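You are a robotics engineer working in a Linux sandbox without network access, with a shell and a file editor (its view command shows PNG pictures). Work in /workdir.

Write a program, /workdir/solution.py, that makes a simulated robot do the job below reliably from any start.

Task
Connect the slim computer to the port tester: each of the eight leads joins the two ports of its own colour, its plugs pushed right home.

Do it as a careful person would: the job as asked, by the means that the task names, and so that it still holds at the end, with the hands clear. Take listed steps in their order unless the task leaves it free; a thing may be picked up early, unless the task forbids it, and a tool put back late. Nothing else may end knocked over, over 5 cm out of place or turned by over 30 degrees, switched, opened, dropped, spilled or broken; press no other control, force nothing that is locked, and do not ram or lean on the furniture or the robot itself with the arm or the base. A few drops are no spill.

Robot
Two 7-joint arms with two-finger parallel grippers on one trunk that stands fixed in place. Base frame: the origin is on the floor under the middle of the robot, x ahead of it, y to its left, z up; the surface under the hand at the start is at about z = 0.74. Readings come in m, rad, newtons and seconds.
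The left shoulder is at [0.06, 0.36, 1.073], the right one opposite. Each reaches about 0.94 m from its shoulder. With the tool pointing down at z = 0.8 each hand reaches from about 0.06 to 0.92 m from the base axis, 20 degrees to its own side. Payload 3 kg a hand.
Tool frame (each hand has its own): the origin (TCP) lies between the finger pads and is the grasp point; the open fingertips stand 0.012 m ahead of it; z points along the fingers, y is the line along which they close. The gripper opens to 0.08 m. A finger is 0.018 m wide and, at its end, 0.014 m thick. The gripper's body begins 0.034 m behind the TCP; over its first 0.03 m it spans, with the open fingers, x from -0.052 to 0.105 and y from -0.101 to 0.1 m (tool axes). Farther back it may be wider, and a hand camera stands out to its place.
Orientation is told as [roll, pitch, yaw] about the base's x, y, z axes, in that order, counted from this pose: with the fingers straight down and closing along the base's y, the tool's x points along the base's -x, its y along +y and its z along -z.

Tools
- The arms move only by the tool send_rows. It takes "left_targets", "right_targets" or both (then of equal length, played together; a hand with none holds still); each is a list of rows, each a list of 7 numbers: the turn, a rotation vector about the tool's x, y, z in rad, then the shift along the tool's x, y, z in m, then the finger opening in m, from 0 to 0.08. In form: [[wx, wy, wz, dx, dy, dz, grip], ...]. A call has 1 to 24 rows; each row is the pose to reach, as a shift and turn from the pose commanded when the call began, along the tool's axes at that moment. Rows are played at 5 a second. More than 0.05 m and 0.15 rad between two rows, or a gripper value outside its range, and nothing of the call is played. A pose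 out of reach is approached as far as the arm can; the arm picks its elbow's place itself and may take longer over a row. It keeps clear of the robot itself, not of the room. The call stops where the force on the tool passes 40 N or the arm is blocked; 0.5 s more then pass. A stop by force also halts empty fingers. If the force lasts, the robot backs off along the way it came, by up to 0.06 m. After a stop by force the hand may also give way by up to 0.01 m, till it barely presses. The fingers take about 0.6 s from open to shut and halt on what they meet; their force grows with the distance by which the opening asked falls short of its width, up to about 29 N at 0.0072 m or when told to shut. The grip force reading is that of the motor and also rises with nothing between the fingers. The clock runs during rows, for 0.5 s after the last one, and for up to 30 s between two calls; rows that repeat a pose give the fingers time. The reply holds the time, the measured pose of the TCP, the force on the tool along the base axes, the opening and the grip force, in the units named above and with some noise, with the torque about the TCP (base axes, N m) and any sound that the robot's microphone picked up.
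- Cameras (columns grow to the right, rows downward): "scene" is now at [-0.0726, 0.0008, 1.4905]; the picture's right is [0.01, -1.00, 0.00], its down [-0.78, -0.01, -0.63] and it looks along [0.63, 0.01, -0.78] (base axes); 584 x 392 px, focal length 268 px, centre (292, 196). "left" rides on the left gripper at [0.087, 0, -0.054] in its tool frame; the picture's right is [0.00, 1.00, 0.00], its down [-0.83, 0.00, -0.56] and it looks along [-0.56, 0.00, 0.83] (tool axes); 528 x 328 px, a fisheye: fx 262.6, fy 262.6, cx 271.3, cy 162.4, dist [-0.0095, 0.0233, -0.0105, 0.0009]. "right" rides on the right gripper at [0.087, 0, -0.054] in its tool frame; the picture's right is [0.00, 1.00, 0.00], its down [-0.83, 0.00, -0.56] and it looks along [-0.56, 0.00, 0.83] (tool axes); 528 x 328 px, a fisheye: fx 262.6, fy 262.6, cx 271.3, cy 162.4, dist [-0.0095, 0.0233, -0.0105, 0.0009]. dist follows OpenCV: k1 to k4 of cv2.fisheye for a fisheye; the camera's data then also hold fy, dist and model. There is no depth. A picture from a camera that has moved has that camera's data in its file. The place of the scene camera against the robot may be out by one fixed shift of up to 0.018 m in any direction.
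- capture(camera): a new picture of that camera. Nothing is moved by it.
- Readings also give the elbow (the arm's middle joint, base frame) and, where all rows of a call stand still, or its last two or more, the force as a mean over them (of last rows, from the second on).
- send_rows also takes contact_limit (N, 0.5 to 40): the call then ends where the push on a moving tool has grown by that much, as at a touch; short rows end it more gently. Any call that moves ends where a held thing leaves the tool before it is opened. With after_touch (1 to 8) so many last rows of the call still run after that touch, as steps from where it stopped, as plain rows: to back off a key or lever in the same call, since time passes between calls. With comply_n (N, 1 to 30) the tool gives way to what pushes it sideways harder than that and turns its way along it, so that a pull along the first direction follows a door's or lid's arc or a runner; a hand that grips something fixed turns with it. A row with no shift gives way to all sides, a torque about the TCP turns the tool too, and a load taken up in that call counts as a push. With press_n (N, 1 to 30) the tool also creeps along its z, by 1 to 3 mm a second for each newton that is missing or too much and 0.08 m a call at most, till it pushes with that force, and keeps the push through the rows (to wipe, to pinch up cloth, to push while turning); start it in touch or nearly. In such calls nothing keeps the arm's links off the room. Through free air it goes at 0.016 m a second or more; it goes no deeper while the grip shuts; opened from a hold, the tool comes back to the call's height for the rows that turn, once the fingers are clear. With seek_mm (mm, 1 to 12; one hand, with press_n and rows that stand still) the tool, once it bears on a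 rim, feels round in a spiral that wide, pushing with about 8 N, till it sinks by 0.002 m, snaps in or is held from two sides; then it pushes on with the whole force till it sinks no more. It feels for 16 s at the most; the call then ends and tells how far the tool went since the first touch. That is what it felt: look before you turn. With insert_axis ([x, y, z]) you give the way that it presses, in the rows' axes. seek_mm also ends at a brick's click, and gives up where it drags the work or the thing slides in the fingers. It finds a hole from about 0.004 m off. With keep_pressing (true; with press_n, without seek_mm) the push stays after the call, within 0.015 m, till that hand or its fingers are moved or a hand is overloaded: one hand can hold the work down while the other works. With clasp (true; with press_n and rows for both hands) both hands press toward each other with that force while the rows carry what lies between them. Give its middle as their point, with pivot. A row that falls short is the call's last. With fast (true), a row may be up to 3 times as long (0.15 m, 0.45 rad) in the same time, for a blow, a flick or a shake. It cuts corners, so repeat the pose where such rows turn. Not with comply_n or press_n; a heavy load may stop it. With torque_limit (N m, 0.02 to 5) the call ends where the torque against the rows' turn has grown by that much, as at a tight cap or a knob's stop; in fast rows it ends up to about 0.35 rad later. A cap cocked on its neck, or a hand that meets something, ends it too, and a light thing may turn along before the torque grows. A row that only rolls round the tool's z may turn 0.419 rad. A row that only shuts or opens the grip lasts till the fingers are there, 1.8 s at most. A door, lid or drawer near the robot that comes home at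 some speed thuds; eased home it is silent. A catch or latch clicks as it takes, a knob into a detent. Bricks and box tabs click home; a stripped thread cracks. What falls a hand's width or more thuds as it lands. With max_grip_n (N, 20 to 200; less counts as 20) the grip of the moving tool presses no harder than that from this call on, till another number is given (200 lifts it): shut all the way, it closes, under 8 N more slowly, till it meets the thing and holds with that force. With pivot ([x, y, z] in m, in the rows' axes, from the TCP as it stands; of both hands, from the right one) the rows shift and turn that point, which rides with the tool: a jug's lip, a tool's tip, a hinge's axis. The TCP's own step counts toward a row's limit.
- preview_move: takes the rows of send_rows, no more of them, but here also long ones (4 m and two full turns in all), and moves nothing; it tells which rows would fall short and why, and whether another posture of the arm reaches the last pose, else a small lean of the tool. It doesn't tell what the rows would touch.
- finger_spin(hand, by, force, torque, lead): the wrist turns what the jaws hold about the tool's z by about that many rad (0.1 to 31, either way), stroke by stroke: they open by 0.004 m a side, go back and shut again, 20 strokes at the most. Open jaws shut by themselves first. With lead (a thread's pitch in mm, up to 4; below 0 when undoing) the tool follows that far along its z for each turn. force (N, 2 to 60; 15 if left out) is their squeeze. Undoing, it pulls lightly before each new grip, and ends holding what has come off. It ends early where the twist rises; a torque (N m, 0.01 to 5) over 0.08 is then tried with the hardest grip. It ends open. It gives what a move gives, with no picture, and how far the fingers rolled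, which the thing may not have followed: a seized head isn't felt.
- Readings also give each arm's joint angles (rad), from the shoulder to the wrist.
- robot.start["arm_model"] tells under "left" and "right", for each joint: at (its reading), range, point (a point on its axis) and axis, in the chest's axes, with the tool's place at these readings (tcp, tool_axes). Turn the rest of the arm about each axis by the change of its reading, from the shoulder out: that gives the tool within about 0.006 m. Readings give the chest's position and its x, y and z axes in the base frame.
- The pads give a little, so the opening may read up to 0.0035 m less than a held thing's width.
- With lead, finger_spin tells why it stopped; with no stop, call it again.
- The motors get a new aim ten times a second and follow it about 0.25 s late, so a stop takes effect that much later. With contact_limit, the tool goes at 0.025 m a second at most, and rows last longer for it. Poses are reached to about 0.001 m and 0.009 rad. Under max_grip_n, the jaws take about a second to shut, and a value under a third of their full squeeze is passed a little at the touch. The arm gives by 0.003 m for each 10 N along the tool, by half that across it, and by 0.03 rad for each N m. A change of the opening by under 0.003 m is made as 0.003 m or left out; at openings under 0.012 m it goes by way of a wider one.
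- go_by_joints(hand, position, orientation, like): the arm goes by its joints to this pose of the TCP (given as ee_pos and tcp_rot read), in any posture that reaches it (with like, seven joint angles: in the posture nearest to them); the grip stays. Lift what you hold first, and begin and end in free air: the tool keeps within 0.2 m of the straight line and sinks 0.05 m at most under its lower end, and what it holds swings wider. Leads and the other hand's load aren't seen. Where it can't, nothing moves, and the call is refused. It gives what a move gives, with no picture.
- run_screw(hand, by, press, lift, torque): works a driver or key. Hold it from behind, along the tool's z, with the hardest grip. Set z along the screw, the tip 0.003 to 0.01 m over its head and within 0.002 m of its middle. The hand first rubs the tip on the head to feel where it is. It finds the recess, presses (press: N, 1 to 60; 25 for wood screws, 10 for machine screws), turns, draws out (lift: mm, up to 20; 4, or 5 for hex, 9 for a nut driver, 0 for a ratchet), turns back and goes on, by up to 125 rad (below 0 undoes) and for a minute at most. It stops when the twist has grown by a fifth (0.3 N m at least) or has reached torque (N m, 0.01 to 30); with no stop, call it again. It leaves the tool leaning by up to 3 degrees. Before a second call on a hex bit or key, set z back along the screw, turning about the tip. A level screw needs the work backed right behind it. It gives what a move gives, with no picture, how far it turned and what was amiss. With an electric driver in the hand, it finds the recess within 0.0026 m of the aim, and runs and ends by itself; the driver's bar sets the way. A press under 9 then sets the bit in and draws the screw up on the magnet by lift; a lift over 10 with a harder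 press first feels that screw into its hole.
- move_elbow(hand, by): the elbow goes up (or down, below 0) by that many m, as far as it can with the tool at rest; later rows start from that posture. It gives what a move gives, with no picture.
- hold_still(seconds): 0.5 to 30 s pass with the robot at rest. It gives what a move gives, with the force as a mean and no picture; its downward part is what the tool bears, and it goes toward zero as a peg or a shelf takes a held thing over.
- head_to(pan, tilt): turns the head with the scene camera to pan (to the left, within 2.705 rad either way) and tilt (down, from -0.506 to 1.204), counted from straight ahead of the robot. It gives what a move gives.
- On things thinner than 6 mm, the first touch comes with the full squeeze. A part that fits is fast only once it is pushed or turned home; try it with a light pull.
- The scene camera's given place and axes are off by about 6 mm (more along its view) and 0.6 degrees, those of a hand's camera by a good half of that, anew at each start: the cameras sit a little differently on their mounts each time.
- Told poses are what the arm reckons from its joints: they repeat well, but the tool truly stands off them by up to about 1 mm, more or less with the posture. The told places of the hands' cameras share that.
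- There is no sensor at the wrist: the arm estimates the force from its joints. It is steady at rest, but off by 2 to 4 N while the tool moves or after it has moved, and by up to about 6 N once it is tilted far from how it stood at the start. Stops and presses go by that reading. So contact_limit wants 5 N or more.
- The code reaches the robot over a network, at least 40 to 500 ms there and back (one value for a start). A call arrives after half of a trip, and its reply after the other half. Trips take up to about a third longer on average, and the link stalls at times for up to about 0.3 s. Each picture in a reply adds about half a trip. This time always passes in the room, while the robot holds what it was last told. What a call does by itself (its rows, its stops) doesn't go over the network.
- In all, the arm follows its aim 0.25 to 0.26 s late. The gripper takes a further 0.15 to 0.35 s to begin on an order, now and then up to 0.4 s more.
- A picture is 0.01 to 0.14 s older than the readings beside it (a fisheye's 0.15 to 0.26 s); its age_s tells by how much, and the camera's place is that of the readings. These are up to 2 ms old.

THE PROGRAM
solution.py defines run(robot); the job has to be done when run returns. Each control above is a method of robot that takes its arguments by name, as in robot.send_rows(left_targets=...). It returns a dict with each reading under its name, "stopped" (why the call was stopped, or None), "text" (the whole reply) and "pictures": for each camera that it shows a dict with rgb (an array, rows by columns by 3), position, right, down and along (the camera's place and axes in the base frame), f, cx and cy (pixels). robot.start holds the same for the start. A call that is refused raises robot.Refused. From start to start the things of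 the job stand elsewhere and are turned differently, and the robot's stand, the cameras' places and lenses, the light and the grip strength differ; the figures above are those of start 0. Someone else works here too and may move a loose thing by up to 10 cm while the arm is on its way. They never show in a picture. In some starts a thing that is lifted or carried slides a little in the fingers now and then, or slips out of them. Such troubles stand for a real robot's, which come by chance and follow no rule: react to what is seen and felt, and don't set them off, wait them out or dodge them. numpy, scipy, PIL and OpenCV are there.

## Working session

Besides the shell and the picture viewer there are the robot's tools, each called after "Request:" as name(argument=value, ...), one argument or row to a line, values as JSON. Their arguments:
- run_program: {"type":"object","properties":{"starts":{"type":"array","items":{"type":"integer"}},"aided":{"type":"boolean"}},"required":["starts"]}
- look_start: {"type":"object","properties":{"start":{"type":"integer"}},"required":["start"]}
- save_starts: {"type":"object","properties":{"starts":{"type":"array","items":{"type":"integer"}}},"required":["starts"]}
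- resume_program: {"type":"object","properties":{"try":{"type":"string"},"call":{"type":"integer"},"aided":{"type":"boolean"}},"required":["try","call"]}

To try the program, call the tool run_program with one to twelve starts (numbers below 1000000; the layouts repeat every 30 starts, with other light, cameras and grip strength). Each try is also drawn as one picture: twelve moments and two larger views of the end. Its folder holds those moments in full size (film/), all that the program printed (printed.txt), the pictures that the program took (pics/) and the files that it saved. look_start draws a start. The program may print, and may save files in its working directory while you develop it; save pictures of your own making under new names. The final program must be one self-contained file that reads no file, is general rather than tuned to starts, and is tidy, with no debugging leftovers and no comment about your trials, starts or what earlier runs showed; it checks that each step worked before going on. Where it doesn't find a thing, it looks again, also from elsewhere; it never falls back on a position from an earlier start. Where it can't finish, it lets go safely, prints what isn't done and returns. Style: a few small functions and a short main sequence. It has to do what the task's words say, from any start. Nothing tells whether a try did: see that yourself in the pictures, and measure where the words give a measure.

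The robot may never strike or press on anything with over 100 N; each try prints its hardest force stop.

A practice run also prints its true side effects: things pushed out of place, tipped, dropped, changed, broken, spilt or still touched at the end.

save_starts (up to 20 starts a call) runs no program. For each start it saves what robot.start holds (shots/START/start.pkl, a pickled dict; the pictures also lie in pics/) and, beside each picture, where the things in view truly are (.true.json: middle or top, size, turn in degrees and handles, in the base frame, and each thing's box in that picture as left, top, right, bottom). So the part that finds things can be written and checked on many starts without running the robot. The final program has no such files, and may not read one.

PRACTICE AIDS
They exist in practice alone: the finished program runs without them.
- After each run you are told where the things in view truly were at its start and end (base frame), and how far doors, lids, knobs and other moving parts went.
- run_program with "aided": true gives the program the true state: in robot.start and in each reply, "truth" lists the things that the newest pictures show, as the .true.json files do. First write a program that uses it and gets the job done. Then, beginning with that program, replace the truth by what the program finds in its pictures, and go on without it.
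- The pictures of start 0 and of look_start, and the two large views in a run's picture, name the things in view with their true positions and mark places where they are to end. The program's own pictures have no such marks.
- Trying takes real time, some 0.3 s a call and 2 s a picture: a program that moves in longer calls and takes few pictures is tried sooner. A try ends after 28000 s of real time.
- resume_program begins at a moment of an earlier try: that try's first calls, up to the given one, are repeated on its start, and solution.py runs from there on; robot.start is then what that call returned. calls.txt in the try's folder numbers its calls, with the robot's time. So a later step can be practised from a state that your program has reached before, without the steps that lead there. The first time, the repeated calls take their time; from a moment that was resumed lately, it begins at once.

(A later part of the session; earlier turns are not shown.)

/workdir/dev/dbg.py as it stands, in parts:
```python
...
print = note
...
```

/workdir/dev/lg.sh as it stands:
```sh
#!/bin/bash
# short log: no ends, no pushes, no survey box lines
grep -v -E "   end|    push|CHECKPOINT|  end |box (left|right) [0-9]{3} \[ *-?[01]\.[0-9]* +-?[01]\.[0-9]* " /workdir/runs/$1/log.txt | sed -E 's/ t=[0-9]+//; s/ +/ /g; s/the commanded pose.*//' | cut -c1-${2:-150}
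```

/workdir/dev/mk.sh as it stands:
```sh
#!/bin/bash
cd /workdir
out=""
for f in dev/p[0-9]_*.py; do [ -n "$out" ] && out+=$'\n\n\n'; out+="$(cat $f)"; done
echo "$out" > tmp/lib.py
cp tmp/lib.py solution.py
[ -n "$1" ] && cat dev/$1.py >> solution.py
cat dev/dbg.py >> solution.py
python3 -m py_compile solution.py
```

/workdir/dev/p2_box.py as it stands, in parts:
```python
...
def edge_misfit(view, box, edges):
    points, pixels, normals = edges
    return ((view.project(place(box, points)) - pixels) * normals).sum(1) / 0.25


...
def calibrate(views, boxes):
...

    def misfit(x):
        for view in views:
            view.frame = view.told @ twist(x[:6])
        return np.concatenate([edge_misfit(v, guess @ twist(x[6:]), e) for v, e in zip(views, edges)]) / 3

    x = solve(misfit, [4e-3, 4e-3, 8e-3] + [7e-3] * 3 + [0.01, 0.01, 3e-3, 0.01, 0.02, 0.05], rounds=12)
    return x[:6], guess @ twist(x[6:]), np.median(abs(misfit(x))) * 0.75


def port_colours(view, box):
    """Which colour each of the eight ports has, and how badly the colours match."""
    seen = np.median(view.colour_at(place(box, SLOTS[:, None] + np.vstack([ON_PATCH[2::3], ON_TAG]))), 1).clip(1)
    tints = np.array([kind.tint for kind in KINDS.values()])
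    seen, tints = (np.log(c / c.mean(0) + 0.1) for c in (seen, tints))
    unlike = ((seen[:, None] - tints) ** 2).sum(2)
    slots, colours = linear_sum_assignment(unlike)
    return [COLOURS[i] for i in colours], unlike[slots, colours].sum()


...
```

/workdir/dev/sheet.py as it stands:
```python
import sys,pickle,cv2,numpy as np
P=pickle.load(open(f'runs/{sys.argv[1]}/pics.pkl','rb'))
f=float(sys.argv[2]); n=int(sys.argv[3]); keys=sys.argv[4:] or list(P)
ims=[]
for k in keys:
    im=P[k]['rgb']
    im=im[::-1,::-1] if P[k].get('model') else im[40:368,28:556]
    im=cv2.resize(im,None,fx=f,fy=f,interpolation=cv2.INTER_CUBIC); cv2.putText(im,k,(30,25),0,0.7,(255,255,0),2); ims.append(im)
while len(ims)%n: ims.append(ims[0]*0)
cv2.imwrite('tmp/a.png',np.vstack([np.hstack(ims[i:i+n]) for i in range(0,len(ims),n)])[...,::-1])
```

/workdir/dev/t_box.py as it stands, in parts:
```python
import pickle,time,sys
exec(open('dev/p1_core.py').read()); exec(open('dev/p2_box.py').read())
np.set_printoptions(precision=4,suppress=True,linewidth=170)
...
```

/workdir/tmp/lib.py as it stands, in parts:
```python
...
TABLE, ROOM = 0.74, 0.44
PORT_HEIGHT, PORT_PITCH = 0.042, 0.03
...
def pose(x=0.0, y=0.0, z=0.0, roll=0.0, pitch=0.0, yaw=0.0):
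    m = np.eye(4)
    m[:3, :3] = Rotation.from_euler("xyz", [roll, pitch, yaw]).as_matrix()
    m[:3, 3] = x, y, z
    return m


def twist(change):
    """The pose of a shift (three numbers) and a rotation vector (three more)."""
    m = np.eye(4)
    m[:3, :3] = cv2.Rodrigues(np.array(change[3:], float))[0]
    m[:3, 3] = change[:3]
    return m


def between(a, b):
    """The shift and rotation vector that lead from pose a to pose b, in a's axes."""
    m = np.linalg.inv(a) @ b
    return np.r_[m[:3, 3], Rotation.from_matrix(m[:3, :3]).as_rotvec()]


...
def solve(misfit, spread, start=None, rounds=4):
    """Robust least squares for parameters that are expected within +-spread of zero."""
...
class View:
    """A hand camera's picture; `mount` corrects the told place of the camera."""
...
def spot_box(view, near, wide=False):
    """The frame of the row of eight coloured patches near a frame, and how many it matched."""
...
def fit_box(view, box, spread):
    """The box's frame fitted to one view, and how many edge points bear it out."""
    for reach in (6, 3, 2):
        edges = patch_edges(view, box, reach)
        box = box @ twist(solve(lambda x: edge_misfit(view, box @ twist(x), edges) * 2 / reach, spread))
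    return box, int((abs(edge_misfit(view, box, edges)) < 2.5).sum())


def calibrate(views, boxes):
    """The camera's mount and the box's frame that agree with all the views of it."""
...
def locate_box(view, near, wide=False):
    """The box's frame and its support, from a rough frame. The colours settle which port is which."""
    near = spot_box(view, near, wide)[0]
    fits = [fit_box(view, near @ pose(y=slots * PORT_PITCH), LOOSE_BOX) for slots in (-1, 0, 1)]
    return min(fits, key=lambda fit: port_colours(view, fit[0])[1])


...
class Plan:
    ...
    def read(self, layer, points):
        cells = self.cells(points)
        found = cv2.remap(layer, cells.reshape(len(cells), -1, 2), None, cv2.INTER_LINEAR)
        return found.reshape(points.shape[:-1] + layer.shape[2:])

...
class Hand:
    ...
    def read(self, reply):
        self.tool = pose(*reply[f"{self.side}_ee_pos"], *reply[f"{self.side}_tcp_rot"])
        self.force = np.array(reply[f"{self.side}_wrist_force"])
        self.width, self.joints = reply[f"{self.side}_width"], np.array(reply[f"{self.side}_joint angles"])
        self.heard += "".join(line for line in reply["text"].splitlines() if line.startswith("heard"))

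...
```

View /workdir/tmp/a.png

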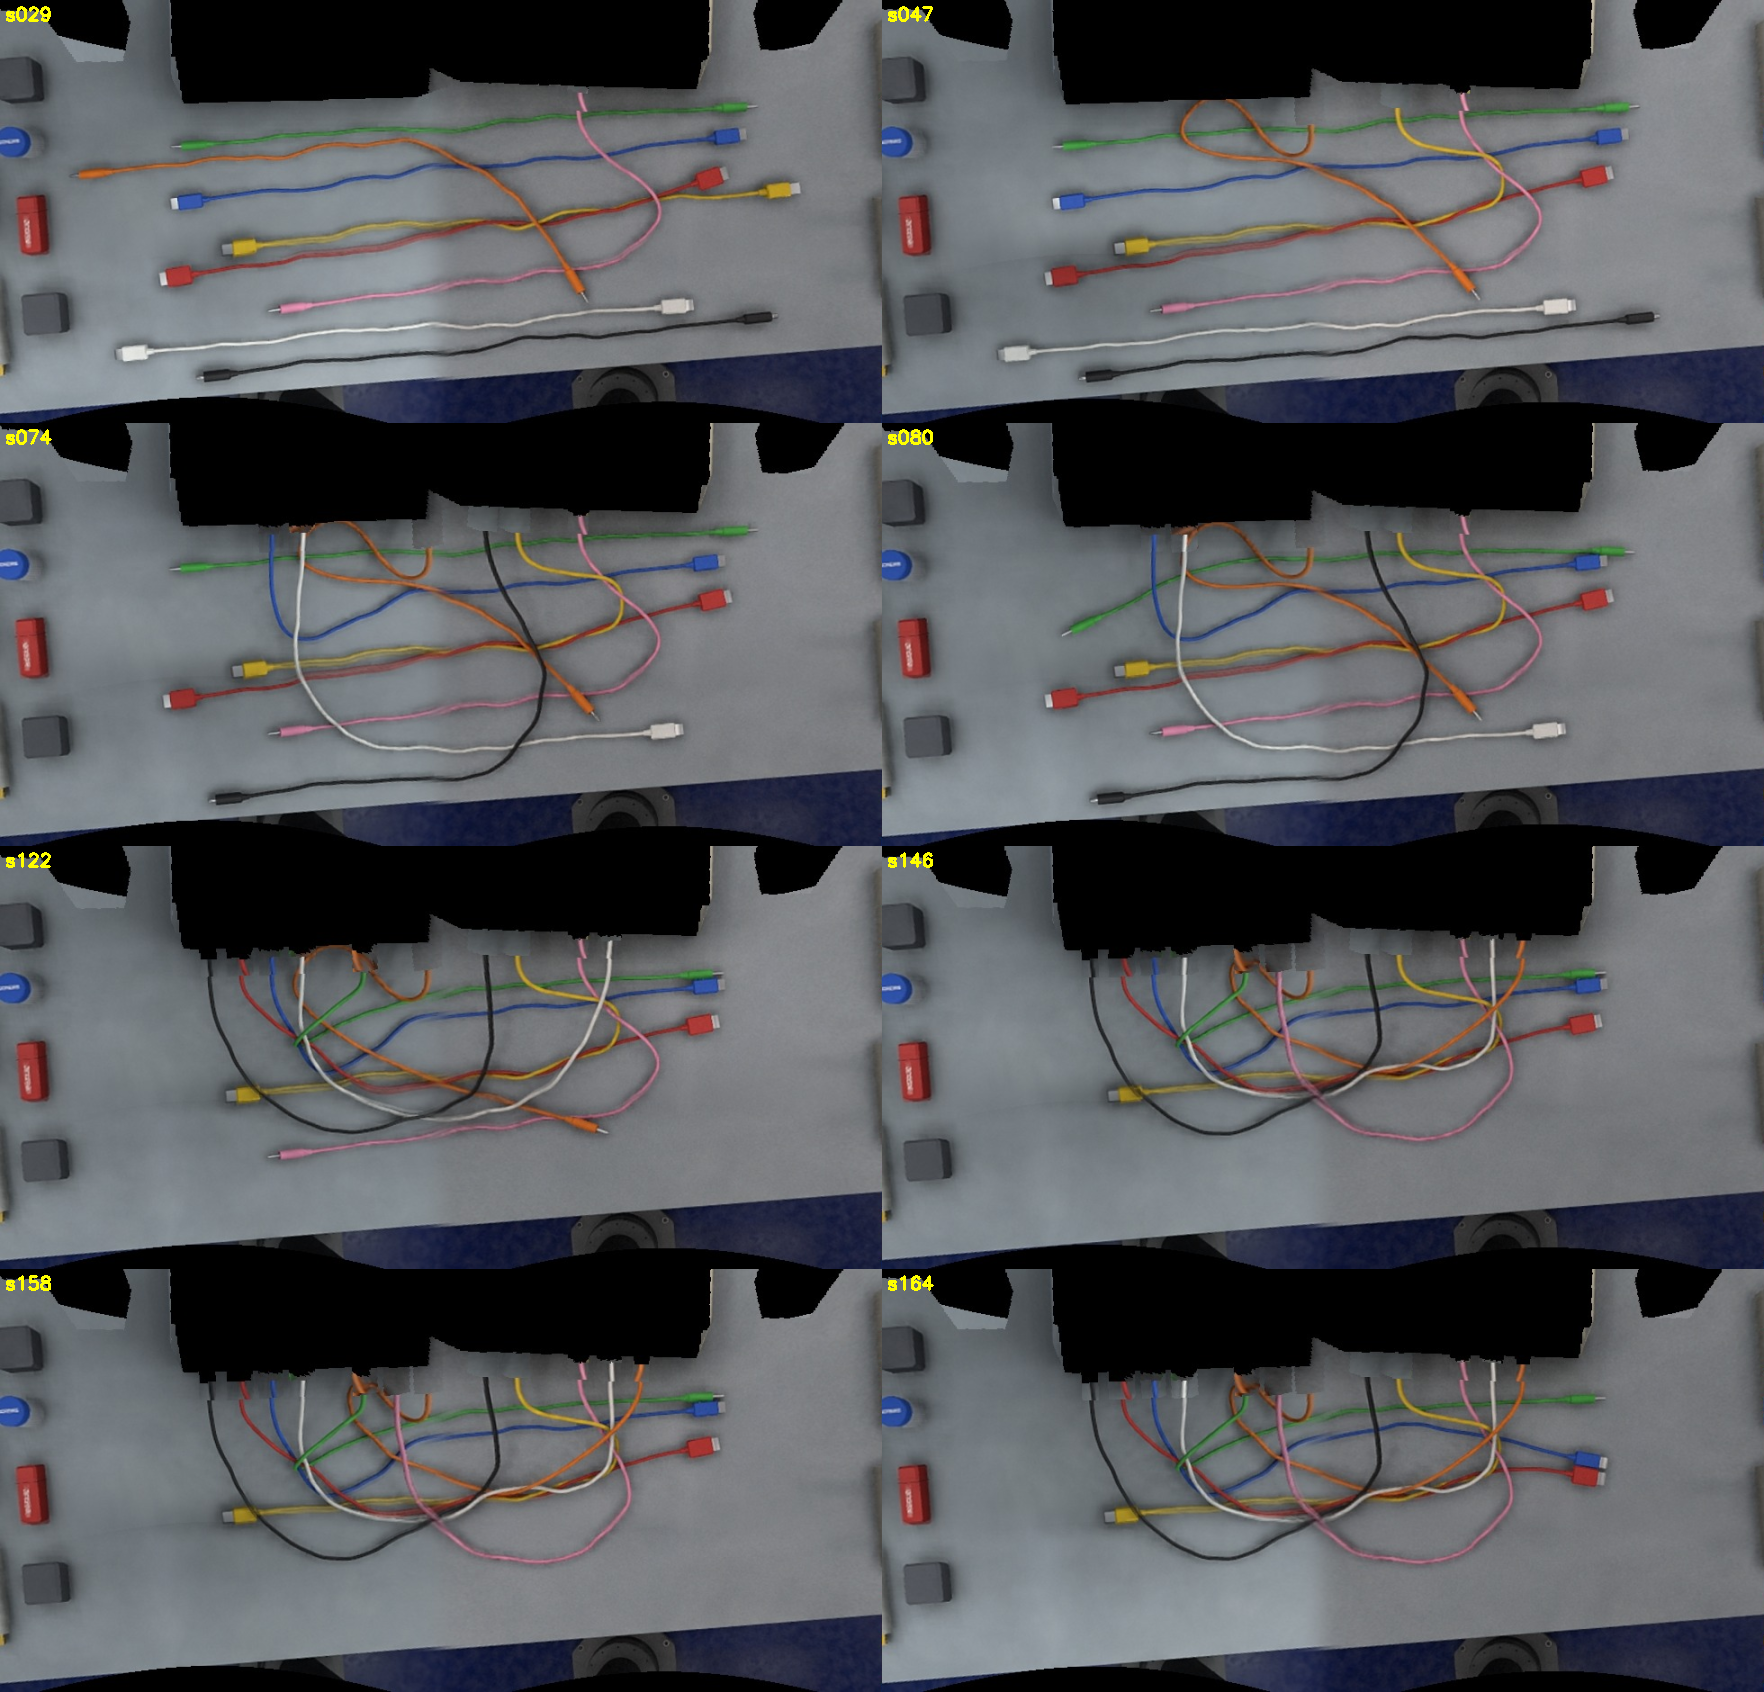

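```bash
cd /workdir; dev/lg.sh 017_start64 130 | grep -v -E "heard: snap$|\] grasp \[.* 0\. \]" | head -130; ls runs/017_start64/s*.jpg | xargs -n1 basename | tr '\n' ' '
```

```text
[20 p8] left 5.312928 blaredbluwhiyelgrepinora 0.28868405699297167 [-0.005 -0.0027 0.0096 0.0004 -0.0014 0.0027] [ 0.6234 0.2201 0
[39 p16] right 5.076335 blublayelredpinwhioragre 0.7969688424705045 [-0.0015 0.0063 -0.0011 -0.0084 0.005 -0.0001] [ 0.6022 -0.078
[46 p20] JOB left green Grasp -1.69
[51 p22] fit green 0.86 [0.5577 0.4925 0.7409] [ 0. -0.0055 1.5323] [-4.1 -4.2]
[55 p22] down [ 0.2 -0.4 0.4 -0. 3. 3.7] [ 1.3 -0.1 1. ]
[56 p22] took left green 0.0087 [ 0.0209 -0.0088 0. -0.003 ] [1.2 0.4 0.4]
[66 p24] pushed left green (0, 0) -0.014562190581284065 
[72 p24] pushed left green (0, 0.0012) -0.014466702936663233 
[77 p24] pushed left green (0, -0.0012) -0.01465780171760745 
[82 p24] pushed left green (0.001, 0) -0.014662677876086478 
[87 p24] pushed left green (-0.001, 0) -0.014359589498567915 
[100 p28] JOB right yellow Grasp -1.41
[106 p30] fit yellow 0.88 [ 0.4621 -0.2885 0.7465] [-0.0021 0.066 -1.5741] [0. 1.7]
[110 p30] down [-0.6 -0.2 0.3 2. 4. 2.1] [0. 0.3 1.6]
[111 p30] took right yellow 0.0143 [ 0.0206 -0.0074 -0.002 -0.004 ] [0.2 0.3 1.6]
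[143 p37] JOB right black Grasp -1.27
[148 p39] fit black 0.88 [ 0.3212 -0.2589 0.7465] [-0.0001 -0.0065 -1.6718] [0.5 0.3]
[152 p39] down [-0.5 -0.3 0.5 -0. -2. -2.2] [-1.2 1. 1.2]
[153 p39] took right black 0.0108 [ 0.0255 -0.0082 0. 0.002 ] [-0.6 1. 1.9]
[183 p46] JOB left yellow Grasp -1.05
[188 p48] fit yellow 0.88 [0.4629 0.3309 0.7434] [0.0345 0.0781 1.5818] [-3.1 -1.1]
[192 p48] down [ 0.5 -0. 0.2 -0. -2. -2.8] [ 1. -1. 1.5]
[193 p48] took left yellow 0.0143 [ 0.0195 -0.0073 0. 0.002 ] [ 1.1 -0.8 1.9]
[209 p50] pushed left yellow (0, 0) -0.005795456963763165 
[220 p50] pushed left yellow (0, 0.0012) -0.005695553752404252 
[231 p50] pushed left yellow (0, -0.0012) -0.0075922754676861414 
[242 p50] pushed left yellow (0.001, 0) -0.00759138479332368 
[252 p50] pushed left yellow (-0.001, 0) -0.007690712959004733 
[265 p54] JOB right blue Grasp -0.29
[271 p56] fit blue 0.9 [ 0.5308 -0.2567 0.7443] [ 0.0057 0.0248 -1.5448] [-0.2 0.5]
[271 p56] grasp [0.016 0.016 1. ]
[274 p56] down [-0.4 -0.1 2.5 -2. 4. -3.2] [-0.8 2.6 6.2]
[275 p56] took right blue 0.0152 [ 0.0167 -0.0116 0.005 0.005 ] [-3.7 2.8 7.3]
[294 p58] pushed right blue (0, 0) 0.005435577165455823 
[305 p58] pushed right blue (0, 0.0012) 0.00505852311355229 
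[316 p58] pushed right blue (0, -0.0012) 0.005106173603557839 
[328 p58] pushed right blue (0.001, 0) 0.005126076993192397 
[339 p58] pushed right blue (-0.001, 0) 0.005272330510842815 
[352 p62] box right 165 [ 6.4 2. -0.2 1.2 -2.8 -59.2]
[352 p62] JOB left pink Rake 0.15
[357 p62] rake down [0. 0.6 0. 2. 5. 2. ] [ 2.5 -0.2 2.1]
[368 p68] JOB left white Grasp -1.62
[373 p70] fit white 0.88 [0.361 0.4806 0.7419] [0.0497 0.0076 1.585 ] [-2.6 -2.3]
[376 p70] down [-0.1 0.7 -0.4 0. 0. 0. ] [ 1.9 -0.7 2.8]
[377 p70] took left white 0.0153 [ 0.0232 -0.0087 0. 0. ] [ 1.6 -0.6 3.6]
[387 p72] pushed left white (0, 0) -0.010277880965780832 
[398 p72] pushed left white (0, 0.0012) -0.003482250062916407 
[404 p72] pushed left white (0, -0.0012) -0.007676091083642117 
[410 p72] pushed left white (0.001, 0) -0.007677599458496651 
[416 p72] pushed left white (-0.001, 0) -0.007677332602298428 
[429 p76] JOB left pink Grasp -0.62
[434 p78] fit pink 0.85 [0.514 0.2899 0.7405] [0.0003 0.0319 1.4209] [-4.5 -3.6]
[434 p78] grasp [0.021 0.01 1. ]
[437 p78] down [ 0.2 -0.3 1.8 -5. 2. 0.1] [ 0.1 -0.3 5.5]
[438 p78] took left pink 0.0087 [ 0.0207 -0.0083 0.005 -0.002 ] [1.1 0.3 1.2]
[458 p80] pushed left pink (0, 0) -0.0015331591283376405 
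[470 p80] pushed left pink (0, 0.0012) -0.004238928663310049 
[496 p85] JOB right green Rake 0.19
[500 p85] rake down [-0.2 -0. 0. 2.6 2. -0.8] [1. 1.5 0.6]
[511 p91] JOB right blue Grasp 0.28
[516 p93] fit blue 0.9 [ 0.337 -0.2315 0.7451] [-0.061 0.0016 -1.6731] [0.6 0.6]
[520 p93] down [-0.5 0.1 0.4 0. 4. -1.9] [-0.3 1.2 1.2]
[521 p93] took right blue 0.0153 [ 0.0232 -0.0089 -0.002 0.005 ] [-0.2 1.4 1.6]
[540 p95] pushed right blue (0, 0) 0.006022608790434787 
[554 p95] pushed right blue (0, 0.0012) 0.0012213662238586987 
[566 p95] pushed right blue (0, -0.0012) 0.0015029032195817442 
[578 p95] pushed right blue (0.001, 0) 0.001328296891831809 
[590 p95] pushed right blue (-0.001, 0) 0.0013687074411091369 
[603 p99] box right 183 [ 4.4 1.8 -0.1 4. 0. -42.9]
[603 p99] JOB right red Grasp -0.95
[608 p101] fit red 0.91 [ 0.4344 -0.162 0.7446] [-0.0181 0.0292 -1.5154] [-0.9 -0.1]
[612 p101] reply: stopped in row 5 (right hand): the force on the tool changed by as much as was asked; 
[612 p101] down [-0.5 0.5 9.5 -0. 2. 0.4] [0.3 1.8 1.4]
[622 p105] JOB left green Grasp 0.5
[627 p107] fit green 0.86 [0.3273 0.3334 0.7415] [-0.0001 0.0074 1.0578] [-3.5 -3.3]
[631 p107] down [-0.3 -0. 0.1 -5. 2. 0.3] [ 2.3 -0.4 1.3]
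[632 p107] took left green 0.0087 [ 0.0214 -0.0087 -0. 0.005 ] [2.7 0.4 1.5]
[642 p109] pushed left green (0, 0) -0.014143422986521001 
[654 p109] pushed left green (0, 0.0012) -0.004048566334289956 
[663 p109] pushed left green (0, -0.0012) -0.006339774659329315 
[673 p109] pushed left green (0.001, 0) -0.006143862275264526 
[683 p109] pushed left green (-0.001, 0) -0.005847290714622243 
[696 p113] JOB right red Grasp 0.55
[701 p115] fit red 0.91 [ 0.4343 -0.1616 0.746 ] [-0.0197 0.0283 -1.5141] [0.5 1.3]
[704 p115] reply: stopped in row 5 (right hand): the force on the tool changed by as much as was asked; 
[704 p115] down [ 0. 0.1 9.7 -2. -5. -5.9] [-1.3 1.8 1.6]
[714 p119] JOB right orange Rake 1.46
[718 p119] rake down [ 0.2 0.3 -0.1 7.3 0. 0.6] [1.3 0.9 0.7]
[729 p125] JOB left yellow Grasp 1.5
[734 p127] fit yellow 0.85 [0.4438 0.3305 0.7454] [0.0633 0.0896 1.3829] [-1.1 1.1]
[734 p127] grasp [0.02 0.015 1. ]
[738 p127] reply: stopped in row 7 (left hand): the force on the tool changed by as much as was asked; 
[738 p127] down [-0.4 0.4 2.8 -3. 0. -0.9] [ 3.3 -0.8 3.8]
[739 p127] took left yellow 0.0144 [ 0.0203 -0.0096 0.005 -0. ] [ 4.4 -0.2 4.1]
[749 p129] pushed left yellow (0, 0) -0.015310299972668036 
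[759 p129] pushed left yellow (0, 0.0012) -0.006817850859421167 
[768 p129] pushed left yellow (0, -0.0012) -0.009008670740333421 
[777 p129] pushed left yellow (0.001, 0) -0.008707091978035916 
[787 p129] pushed left yellow (-0.001, 0) -0.008614112585951522 
[800 p133] JOB left white Grasp 0.6
[805 p135] fit white 0.9 [0.4896 0.3048 0.7413] [0.024 0.1048 0.1627] [-3.2 -0.3]
[809 p135] down [ 0.2 0.1 -0.2 -4. -5. 3.3] [ 1.9 -1. 2.2]
[810 p135] took left white 0.0153 [ 0.0187 -0.009 -0.003 0.005 ] [1.8 1.2 0.6]
[819 p137] pushed left white (0, 0) -0.010124635297567514 
[824 p137] pushed left white (0, 0.0012) -0.009932609265319609 
[829 p137] pushed left white (0, -0.0012) -0.010118909498485321 
[834 p137] pushed left white (0.001, 0) -0.010323176817966453 
[839 p137] pushed left white (-0.001, 0) -0.01013011265308385 
[846 p137] reply: heard: thud
[852 p141] JOB right green Rake 1.67
[857 p141] rake down [-0.7 0.2 0.4 4. 2. -4.2] [-0.1 0.8 0.4]
[868 p147] JOB right pink Grasp -1.58
[873 p149] fit pink 0.87 [ 0.5056 -0.3213 0.7455] [ 0.0005 0.0181 -1.5443] [0.5 0.9]
[876 p149] down [-0.2 -0.6 0.3 0. 0. -3.7] [-0.6 2.3 1.5]
[877 p149] took right pink 0.0087 [ 0.0213 -0.0088 0. 0. ] [-0.7 2.2 1.3]
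[896 p151] pushed right pink (0, 0) -0.0006813682854234151 
[910 p151] pushed right pink (0, 0.0012) -0.0027293196438730764 
[936 p156] JOB right orange Rake -0.04
[940 p156] rake down [ 0.4 -0.2 -0.2 -0.8 4. 2.9] [1.1 2.2 2.2]
[951 p162] JOB right white Grasp 0.13
[956 p164] fit white 0.85 [ 0.3663 -0.1378 0.7447] [ 0.0119 -0.038 -1.5578] [ 0.2 -0.9]
[956 p164] grasp [0.023 0.016 1. ]
[959 p164] down [-0.2 0.2 2.3 -4. 2. 2.8] [-0.6 0.8 7.6]
[960 p164] took right white 0.0153 [ 0.0234 -0.0111 0.01 -0.002 ] [-2.3 1.3 9.2]
[973 p166] pushed right white (0, 0) -0.006222402448509385 
[982 p166] pushed right white (0, 0.0012) -0.006134160838462608 
[1006 p171] box right 175 [ 2.7 -2.4 -1.4 3.2 -1. 17.6]
[1006 p171] JOB right orange Rake 1.47
[1011 p171] rake down [-0.2 -0.2 0.2 -0.5 -1. 3.5] [0.9 3.2 1. ]
[1022 p177] JOB left green Grasp 1.79
s020.jpg s028.jpg s037.jpg s046.jpg s054.jpg s062.jpg s068.jpg s076.jpg s085.jpg s091.jpg s099.jpg s105.jpg s113.jpg s119.jpg s125.jpg s133.jpg s141.jpg s147.jpg s156.jpg s162.jpg s171.jpg s177.jpg 
```

```bash
cd /workdir; cat > dev/t_cal.py <<'E'
import pickle,time,sys
exec(open('tmp/lib.py').read())
def note(*a): pass
np.set_printoptions(precision=1,suppress=True,linewidth=170)
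for run in sys.argv[1:]:
  P=pickle.load(open(f'runs/{run}/pics.pkl','rb'))
  for k0,out in ((0,1),(8,-1)):
    v0=View(P[str(k0)],np.zeros(6))
    box,sc=spot_box(v0,pose(.67,out*.16,TABLE+PORT_HEIGHT),True)
    views=[View(P[str(k0+1+i)],np.zeros(6)) for i in range(7)]; boxes=[]; sup=[]
    for v in views:
        b,n=locate_box(v,boxes[0] if boxes else box); boxes.append(b); sup.append(n)
    m,b,e=calibrate(views,boxes)
    print(run,out,'mount',m*1000,'box',np.r_[b[:3,3]*1000,Rotation.from_matrix(b[:3,:3]).as_euler('xyz')*1000],round(e,2),sup)
    for v,bb in zip(views,boxes):
        f,n=fit_box(v,b,[3e-3]*3+[1e-4]*3); f2,n2=fit_box(v,b,[3e-3]*3+[1e-2]*3)
        print('    ',between(b,f)[:3]*1000,n,between(b,f2)*1000,n2, round(v.lens['age_s'],2))
print(P['1']['position'],P['1']['right'],P['1']['dist'],P['1']['f'],P['1'].keys())
E
python3 dev/t_cal.py 016_start60 017_start60 017_start64; python3 dev/sheet.py 017_start64 0.9 4 0 1 2 3 4 5 6 7
```

```text
016_start60 1 mount [ 0.7  1.6  1.2 -2.2  4.7 -0.8] box [615.9 183.3 780.7  -0.8   4.1 -51.7] 0.27 [195, 159, 190, 182, 193, 180, 149]
     [ 0.3  0.  -0.2] 217 [ 0.3  0.  -0.2  1.7 -7.5  0.6] 203 0.23
     [-0.1  0.1 -0.5] 156 [-0.1  0.  -0.4  1.8 -8.6  2.7] 177 0.24
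     [-0.4  0.9 -0.3] 200 [-0.4  1.  -0.3  2.4 -6.8 -0.9] 216 0.24
     [-0.5 -0.9 -0.3] 192 [-0.5 -0.9 -0.3 -0.  -4.5  2.4] 212 0.24
     [-0.2 -0.3 -0.1] 214 [-0.1 -0.3 -0.1 -0.1 -3.6 -0.2] 210 0.26
     [ 0.2  0.1 -0.1] 159 [ 0.2  0.1 -0.1 -0.3 -5.  -0.8] 180 0.24
     [-0.3 -0.3 -0.1] 172 [-0.3 -0.4 -0.1  2.3 -3.3  4.3] 168 0.24
016_start60 -1 mount [ 0.9 -1.8 -0.3 -4.7  6.9 -6.6] box [ 608.6 -123.7  782.     0.2    2.5 -107.5] 0.24 [220, 149, 216, 219, 211, 147, 158]
     [ 0.2  0.  -0.3] 211 [  0.3  -0.   -0.2   0.8 -10.8   1.3] 223 0.24
     [-0.1  0.1 -0.2] 176 [-0.1  0.1 -0.2 -0.6 -3.6  0.7] 185 0.23
     [ 0.   0.  -0.3] 223 [ 0.   0.  -0.3  0.8 -3.4 -0.9] 223 0.23
     [-0.3  0.1  0.1] 205 [-0.3  0.1  0.2  0.7  0.6  1.2] 207 0.25
     [-0.  -0.2 -0.1] 213 [-0.  -0.2 -0.1  0.2  0.2 -0.8] 217 0.24
     [-0.2  0.1 -0.2] 160 [-0.2  0.  -0.2 -0.5  4.   0.8] 169 0.22
     [-0.3 -0.2  0.2] 185 [-0.3 -0.2  0.2  0.7 -2.3  1. ] 192 0.23
017_start60 1 mount [1.4 3.  0.9 0.1 0.6 3.3] box [616.1 182.9 781.6  -1.4   4.8 -57.9] 0.38 [210, 154, 199, 175, 186, 146, 141]
     [ 0.4  0.2 -0.5] 209 [ 0.5  0.1 -0.5  1.6 -6.   1.7] 216 0.23
     [ 0.3  0.2 -1.1] 163 [ 0.3  0.2 -1.1  1.  -6.7  1.8] 175 0.23
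     [-0.   1.5 -0.5] 215 [ 0.1  1.5 -0.5  1.1 -6.8  0.4] 215 0.23
     [-0.2 -1.1 -0.5] 207 [-0.2 -1.2 -0.5  0.8 -2.3  2.6] 206 0.25
     [-0.2 -0.1 -0. ] 206 [-0.2 -0.1 -0.1  2.  -3.8  1.5] 212 0.26
     [ 0.6  0.2 -0.5] 176 [ 0.6  0.2 -0.4 -0.7 -2.2  1.5] 177 0.26
     [ 0.2  0.2 -0.4] 158 [ 0.2  0.1 -0.4  2.  -5.7  3.7] 167 0.23
017_start60 -1 mount [ 1.2 -4.   0.9 -7.7 12.3 -1. ] box [ 608.1 -122.2  780.1    6.4    2.2 -108.5] 0.29 [226, 151, 192, 210, 225, 147, 140]
     [-0.1 -0.1 -0.3] 204 [  0.1  -0.   -0.2   0.5 -13.8  -1.2] 230 0.23
     [-0.4 -0.2  0.1] 170 [-0.4 -0.2  0.1  1.6  0.6 -0.2] 174 0.24
     [-0.5 -1.1 -0.1] 197 [-0.5 -1.1 -0.1  2.1  0.2 -1.2] 216 0.22
     [ 0.1 -0.1 -0. ] 202 [ 0.1 -0.1 -0.  -1.8 -5.9  0.9] 212 0.22
     [ 0.6 -0.  -0.4] 208 [ 0.6 -0.1 -0.4  1.9 -1.1  2.9] 222 0.24
     [-0.5  0.6  0. ] 175 [-0.4  0.7 -0.   1.   2.  -0.4] 168 0.22
     [-0.2 -1.4 -0.2] 184 [-0.2 -1.5 -0.1  1.9 -4.   2.4] 182 0.23
017_start64 1 mount [-5.  -2.7  9.6  0.4 -1.4  2.7] box [623.4 220.1 778.1   0.1   6.   -0.6] 0.32 [195, 151, 204, 175, 205, 128, 126]
     [-0.1 -0.   0.1] 204 [-0.1 -0.1  0.   0.1 -6.1  1.5] 193 0.21
     [-0.1  0.2  0.4] 156 [-0.1  0.2  0.4  0.1 -1.   0.4] 156 0.21
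     [-0.2  0.1 -0.1] 205 [-0.3  0.1 -0.  -2.3 -2.4 -1.2] 203 0.23
     [-0.4  0.1  0.3] 182 [-0.4  0.1  0.3  0.9 -2.9  0.6] 171 0.23
     [ 0.7 -0.2 -0.8] 202 [ 0.7 -0.3 -0.7 -0.5  0.6  1. ] 195 0.23
     [-0.7  1.8  0.4] 126 [-0.4  1.9 -0.1  7.4  2.1  0.9] 158 0.22
     [-0.2 -1.5  0.5] 150 [-0.2 -1.5  0.5  0.7 -1.5  0.4] 152 0.23
017_start64 -1 mount [-1.5  6.3 -1.1 -8.4  5.  -0.1] box [602.2 -78.8 788.9  -1.4  29.3  57.7] 0.38 [227, 133, 191, 180, 209, 138, 148]
     [ 1.   0.1 -1.3] 204 [ 1.   0.1 -1.3  5.7  1.   2.4] 212 0.2
     [ 0.5 -0.1 -1.1] 149 [ 0.5 -0.2 -1.1  3.6 -3.6  2.1] 154 0.18
     [-0.1  2.2 -0.4] 137 [ 0.3  2.5 -0.8  5.8 -2.4  1.2] 192 0.2
     [ 0.3 -1.7 -0.7] 187 [ 0.3 -1.7 -0.6 -0.4 -2.   2.7] 214 0.19
     [-0.  -0.2  0.2] 209 [ 0.  -0.3  0.2  1.8 -1.4  2.7] 218 0.2
     [ 0.7 -0.7 -1.1] 157 [ 0.8 -0.7 -1.2  3.2 -1.3  1. ] 160 0.2
     [0.  0.1 0. ] 114 [ 0.  -0.  -0.3 -5.5  0.3  3.8] 150 0.2
[0.5 0.2 1. ] [-0.  1. -0.] [-0.  0. -0.  0.] 262.6 dict_keys(['position', 'right', 'down', 'along', 'f', 'cx', 'cy', 'fy', 'dist', 'model', 'age_s', 'rgb', 'tcp', 'rot', 'w', 'truth', 'side'])
```

View /workdir/tmp/a.png

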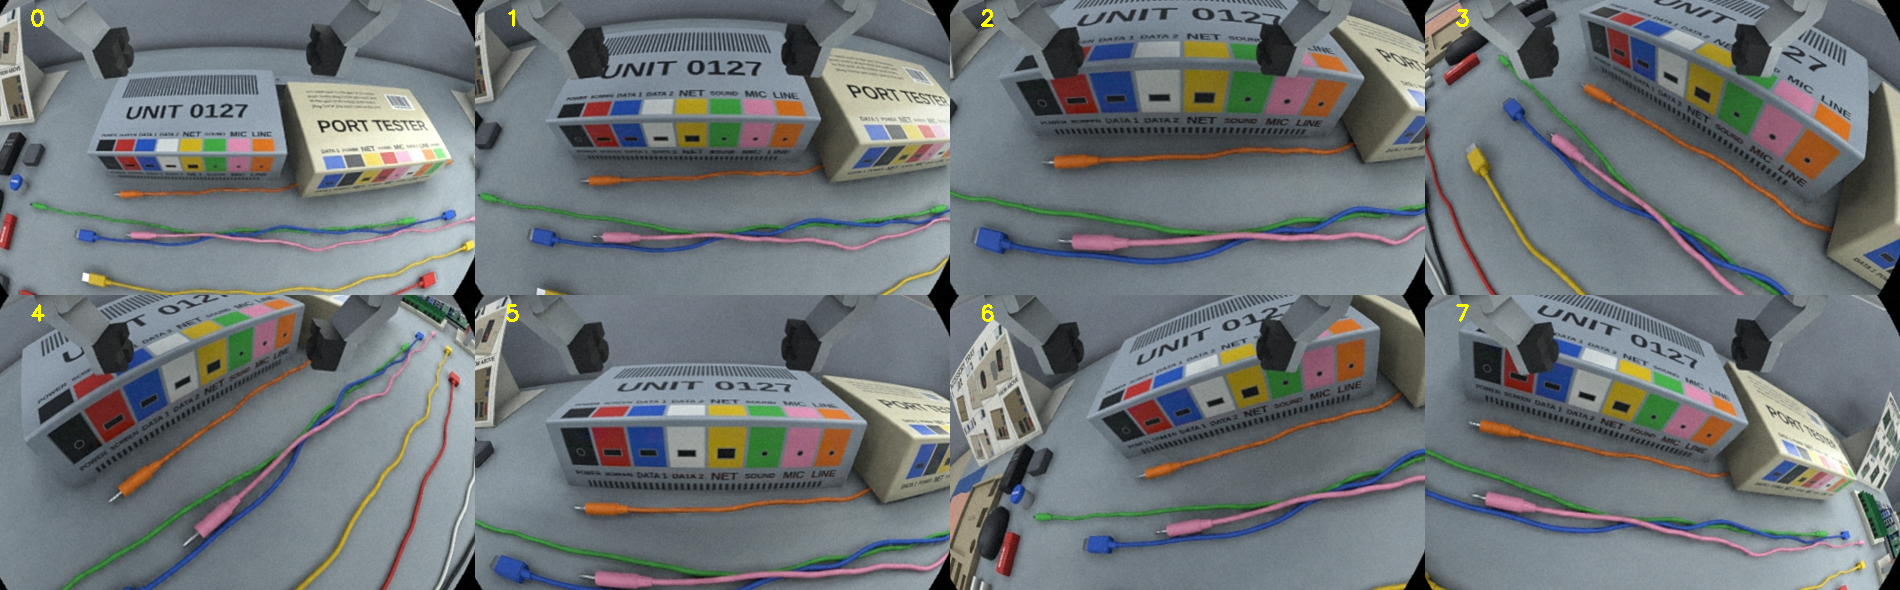

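```bash
cd /workdir; python3 - <<'E'
p='dev/p2_box.py'; s=open(p).read()
a=s.index("    def misfit(x):\n        for view in views:"); b=s.index("def port_colours")
s=s[:a]+'''    def misfit(x):
        for view in views:
            view.frame = view.told @ twist(x[:6])
        return np.concatenate([edge_misfit(v, guess @ twist(x[6:]), e) for v, e in zip(views, edges)])

    x = None
    for noise in (60, 20, 6):
        x = solve(lambda x: misfit(x) / noise, [4e-3, 4e-3, 4e-3] + [7e-3] * 3 + [0.01, 0.01, 3e-3, 0.01, 0.02, 0.05], x)
    return x[:6], guess @ twist(x[6:]), np.median(abs(misfit(x))) * 0.25


'''+s[b:]
open(p,'w').write(s)
E
dev/mk.sh e7; python3 dev/t_cal.py 016_start60 017_start60 017_start64 | cut -c1-140
```

```text
016_start60 1 mount [  3.5  33.3 -14.3  -1.8 -13.6 -13.2] box [633.7 168.9 807.7   2.7  23.5 -22.2] 2.4 [195, 159, 190, 182, 193, 180, 149]
     [-0.6 -1.1  3.5] 29 [ -1.2  -2.    3.9 -15.  -28.  -22.3] 24 0.23
     [1.8 0.1 0.4] 18 [ 3.6 -0.7 -1.3  2.5 29.   4.2] 23 0.24
     [-1.4 -1.8  0.5] 54 [ -5.9  -3.9   4.  -18.6 -39.7 -31.4] 178 0.24
     [-5.   1.4  2. ] 122 [ -5.8   1.5   2.6 -19.4  -8.7 -27. ] 194 0.24
     [-11.5   9.2   5.9] 73 [-13.5  11.8   7.2 -14.3 -26.7 -20.9] 126 0.26
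     [-0.5  0.4  0.1] 94 [ -3.6  -0.2   2.6 -24.8 -24.2 -31.9] 174 0.24
     [-2.6 -0.7  0.5] 62 [ -0.6  -0.7  -0.5  20.2 -23.4  32. ] 55 0.24
016_start60 -1 mount [ 0.7 -1.8 -0.3 -4.7  7.9 -6.8] box [ 608.6 -123.6  781.9    1.     2.5 -106.4] 0.26 [220, 149, 216, 219, 211, 147, 158
     [ 0.2 -0.1 -0.3] 207 [  0.3  -0.1  -0.2   0.9 -11.1   1. ] 226 0.24
     [-0.1 -0.1 -0.2] 185 [-0.1 -0.1 -0.2 -0.6 -3.7  0.3] 177 0.23
     [ 0.1 -0.1 -0.3] 232 [ 0.  -0.1 -0.3  0.5 -2.4 -1.5] 226 0.23
     [-0.3  0.   0.2] 207 [-0.3  0.   0.2  0.2  0.1  0.6] 215 0.25
     [-0.  -0.3 -0. ] 215 [-0.  -0.3 -0.1 -0.   0.  -0.8] 221 0.24
     [-0.2 -0.  -0.2] 169 [-0.2 -0.  -0.2 -0.7  3.   0.5] 167 0.22
     [-0.3 -0.3  0.2] 184 [-0.3 -0.3  0.2  0.5 -1.7  0.5] 187 0.23
017_start60 1 mount [ 0.4 -0.2  0.4 -5.8  4.7  0.2] box [613.  153.3 780.7   0.    2.7 -51.6] 0.43 [210, 154, 199, 175, 186, 146, 141]
     [ 0.2 -0.1 -0.2] 187 [  0.3  -0.1  -0.1   1.3 -11.4   0.5] 172 0.23
     [-0.3 -0.3 -0.9] 132 [ -0.3  -0.3  -0.8   0.9 -10.3  -0.3] 139 0.23
     [ 0.1 -0.1 -0.1] 140 [ 0.1 -0.1 -0.3  3.9 -8.1 -2.3] 188 0.23
     [-0.5  0.   0. ] 153 [-0.4 -0.   0.1 -3.4 -4.9  1. ] 185 0.25
     [-0.2 -0.6 -0.6] 184 [-0.1 -0.6 -0.6  0.6 -7.5  0.4] 179 0.26
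     [ 0.3  0.1 -0.2] 143 [ 0.3  0.1 -0.2 -0.9 -6.6 -2.8] 151 0.26
     [-0.2 -0.4 -0.2] 137 [-0.2 -0.4 -0.2  1.5 -6.9  3.6] 142 0.23
017_start60 -1 mount [ -1.1 -37.9  15.1  -9.7  24.9   8.5] box [ 591.7 -106.7  751.     9.9  -13.6 -120.6] 2.15 [226, 151, 192, 210, 225, 14
     [-1.5 -0.5 -1.4] 77 [-1.6 -0.1 -1.2  7.3  0.1  4.8] 79 0.23
     [-0.8  0.3  0.4] 8 [-1.3 -0.5  0.4  1.4 -2.6 21.2] 14 0.24
     [ 1.3  1.1 -0.2] 130 [ 2.6  2.3 -1.2 12.2 23.5 10.2] 190 0.22
     [ 2.8 -1.1 -1.1] 153 [ 2.6 -1.1 -0.9  5.5 -1.4 12. ] 215 0.22
     [-3.1  1.7  1.2] 18 [-2.2 -1.3  0.2  0.4 43.5  4.4] 27 0.24
     [-0.5  0.3  0.4] 123 [ 0.8  0.7 -0.8 14.  15.8 12.1] 166 0.22
     [0.4 2.  1.2] 102 [ 0.6  1.9  1.1 14.1 11.2 15.6] 136 0.23
017_start64 1 mount [-5.  -2.6  9.5  0.6 -1.1  2.5] box [623.4 220.1 778.3  -0.    6.8  -0.6] 0.34 [195, 151, 204, 175, 205, 128, 126]
     [-0.1  0.   0.1] 198 [-0.1 -0.   0.   0.4 -6.5  2. ] 193 0.21
     [-0.1  0.2  0.4] 158 [-0.1  0.2  0.3  0.2 -2.1  0.7] 159 0.21
     [-0.2  0.2 -0.1] 201 [-0.3  0.2 -0.  -2.1 -3.2 -0.7] 207 0.23
     [-0.3  0.1  0.3] 172 [-0.4  0.2  0.3  1.2 -3.4  1. ] 173 0.23
     [ 0.7 -0.2 -0.7] 194 [ 0.7 -0.2 -0.7 -0.5  0.7  1.2] 191 0.23
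     [-1.   1.6  0.6] 117 [-0.5  1.9 -0.1  7.5  1.2  1. ] 154 0.22
     [-0.2 -1.3  0.5] 146 [-0.2 -1.3  0.5  1.1 -1.1  0.8] 148 0.23
017_start64 -1 mount [-14.7  33.3 -14.   -7.8  73.5  10.9] box [613.7 -60.6 814.9   8.2  37.   35.8] 2.2 [227, 133, 191, 180, 209, 138, 148]
     [-1.6  0.   4.3] 18 [ 0.1  0.   2.2 13.3 13.  11.7] 29 0.2
     [2.2 1.8 0.1] 14 [-0.4 -0.6  1.8 16.9  8.6 -5.6] 42 0.18
     [-1.4 -2.7 -0. ] 67 [ 0.9 -2.7 -2.4 30.8 35.5 38.7] 123 0.2
     [-1.5  0.7  0.6] 74 [ -3.5   0.7   2.5  36.5 -47.7  55.1] 165 0.19
     [ -8.9 -10.5   3.8] 61 [ -8.6 -14.9   3.8  22.2  -5.1  45.5] 77 0.2
     [-1.9  0.2 -0.2] 72 [ -0.8   0.4  -1.4  26.2 -23.1  22.9] 88 0.2
     [-1.8 -1.6  1.1] 61 [-1.2 -2.6  0.7 23.   4.  29.7] 88 0.2
[0.5 0.2 1. ] [-0.  1. -0.] [-0.  0. -0.  0.] 262.6 dict_keys(['position', 'right', 'down', 'along', 'f', 'cx', 'cy', 'fy', 'dist', 'model',
```

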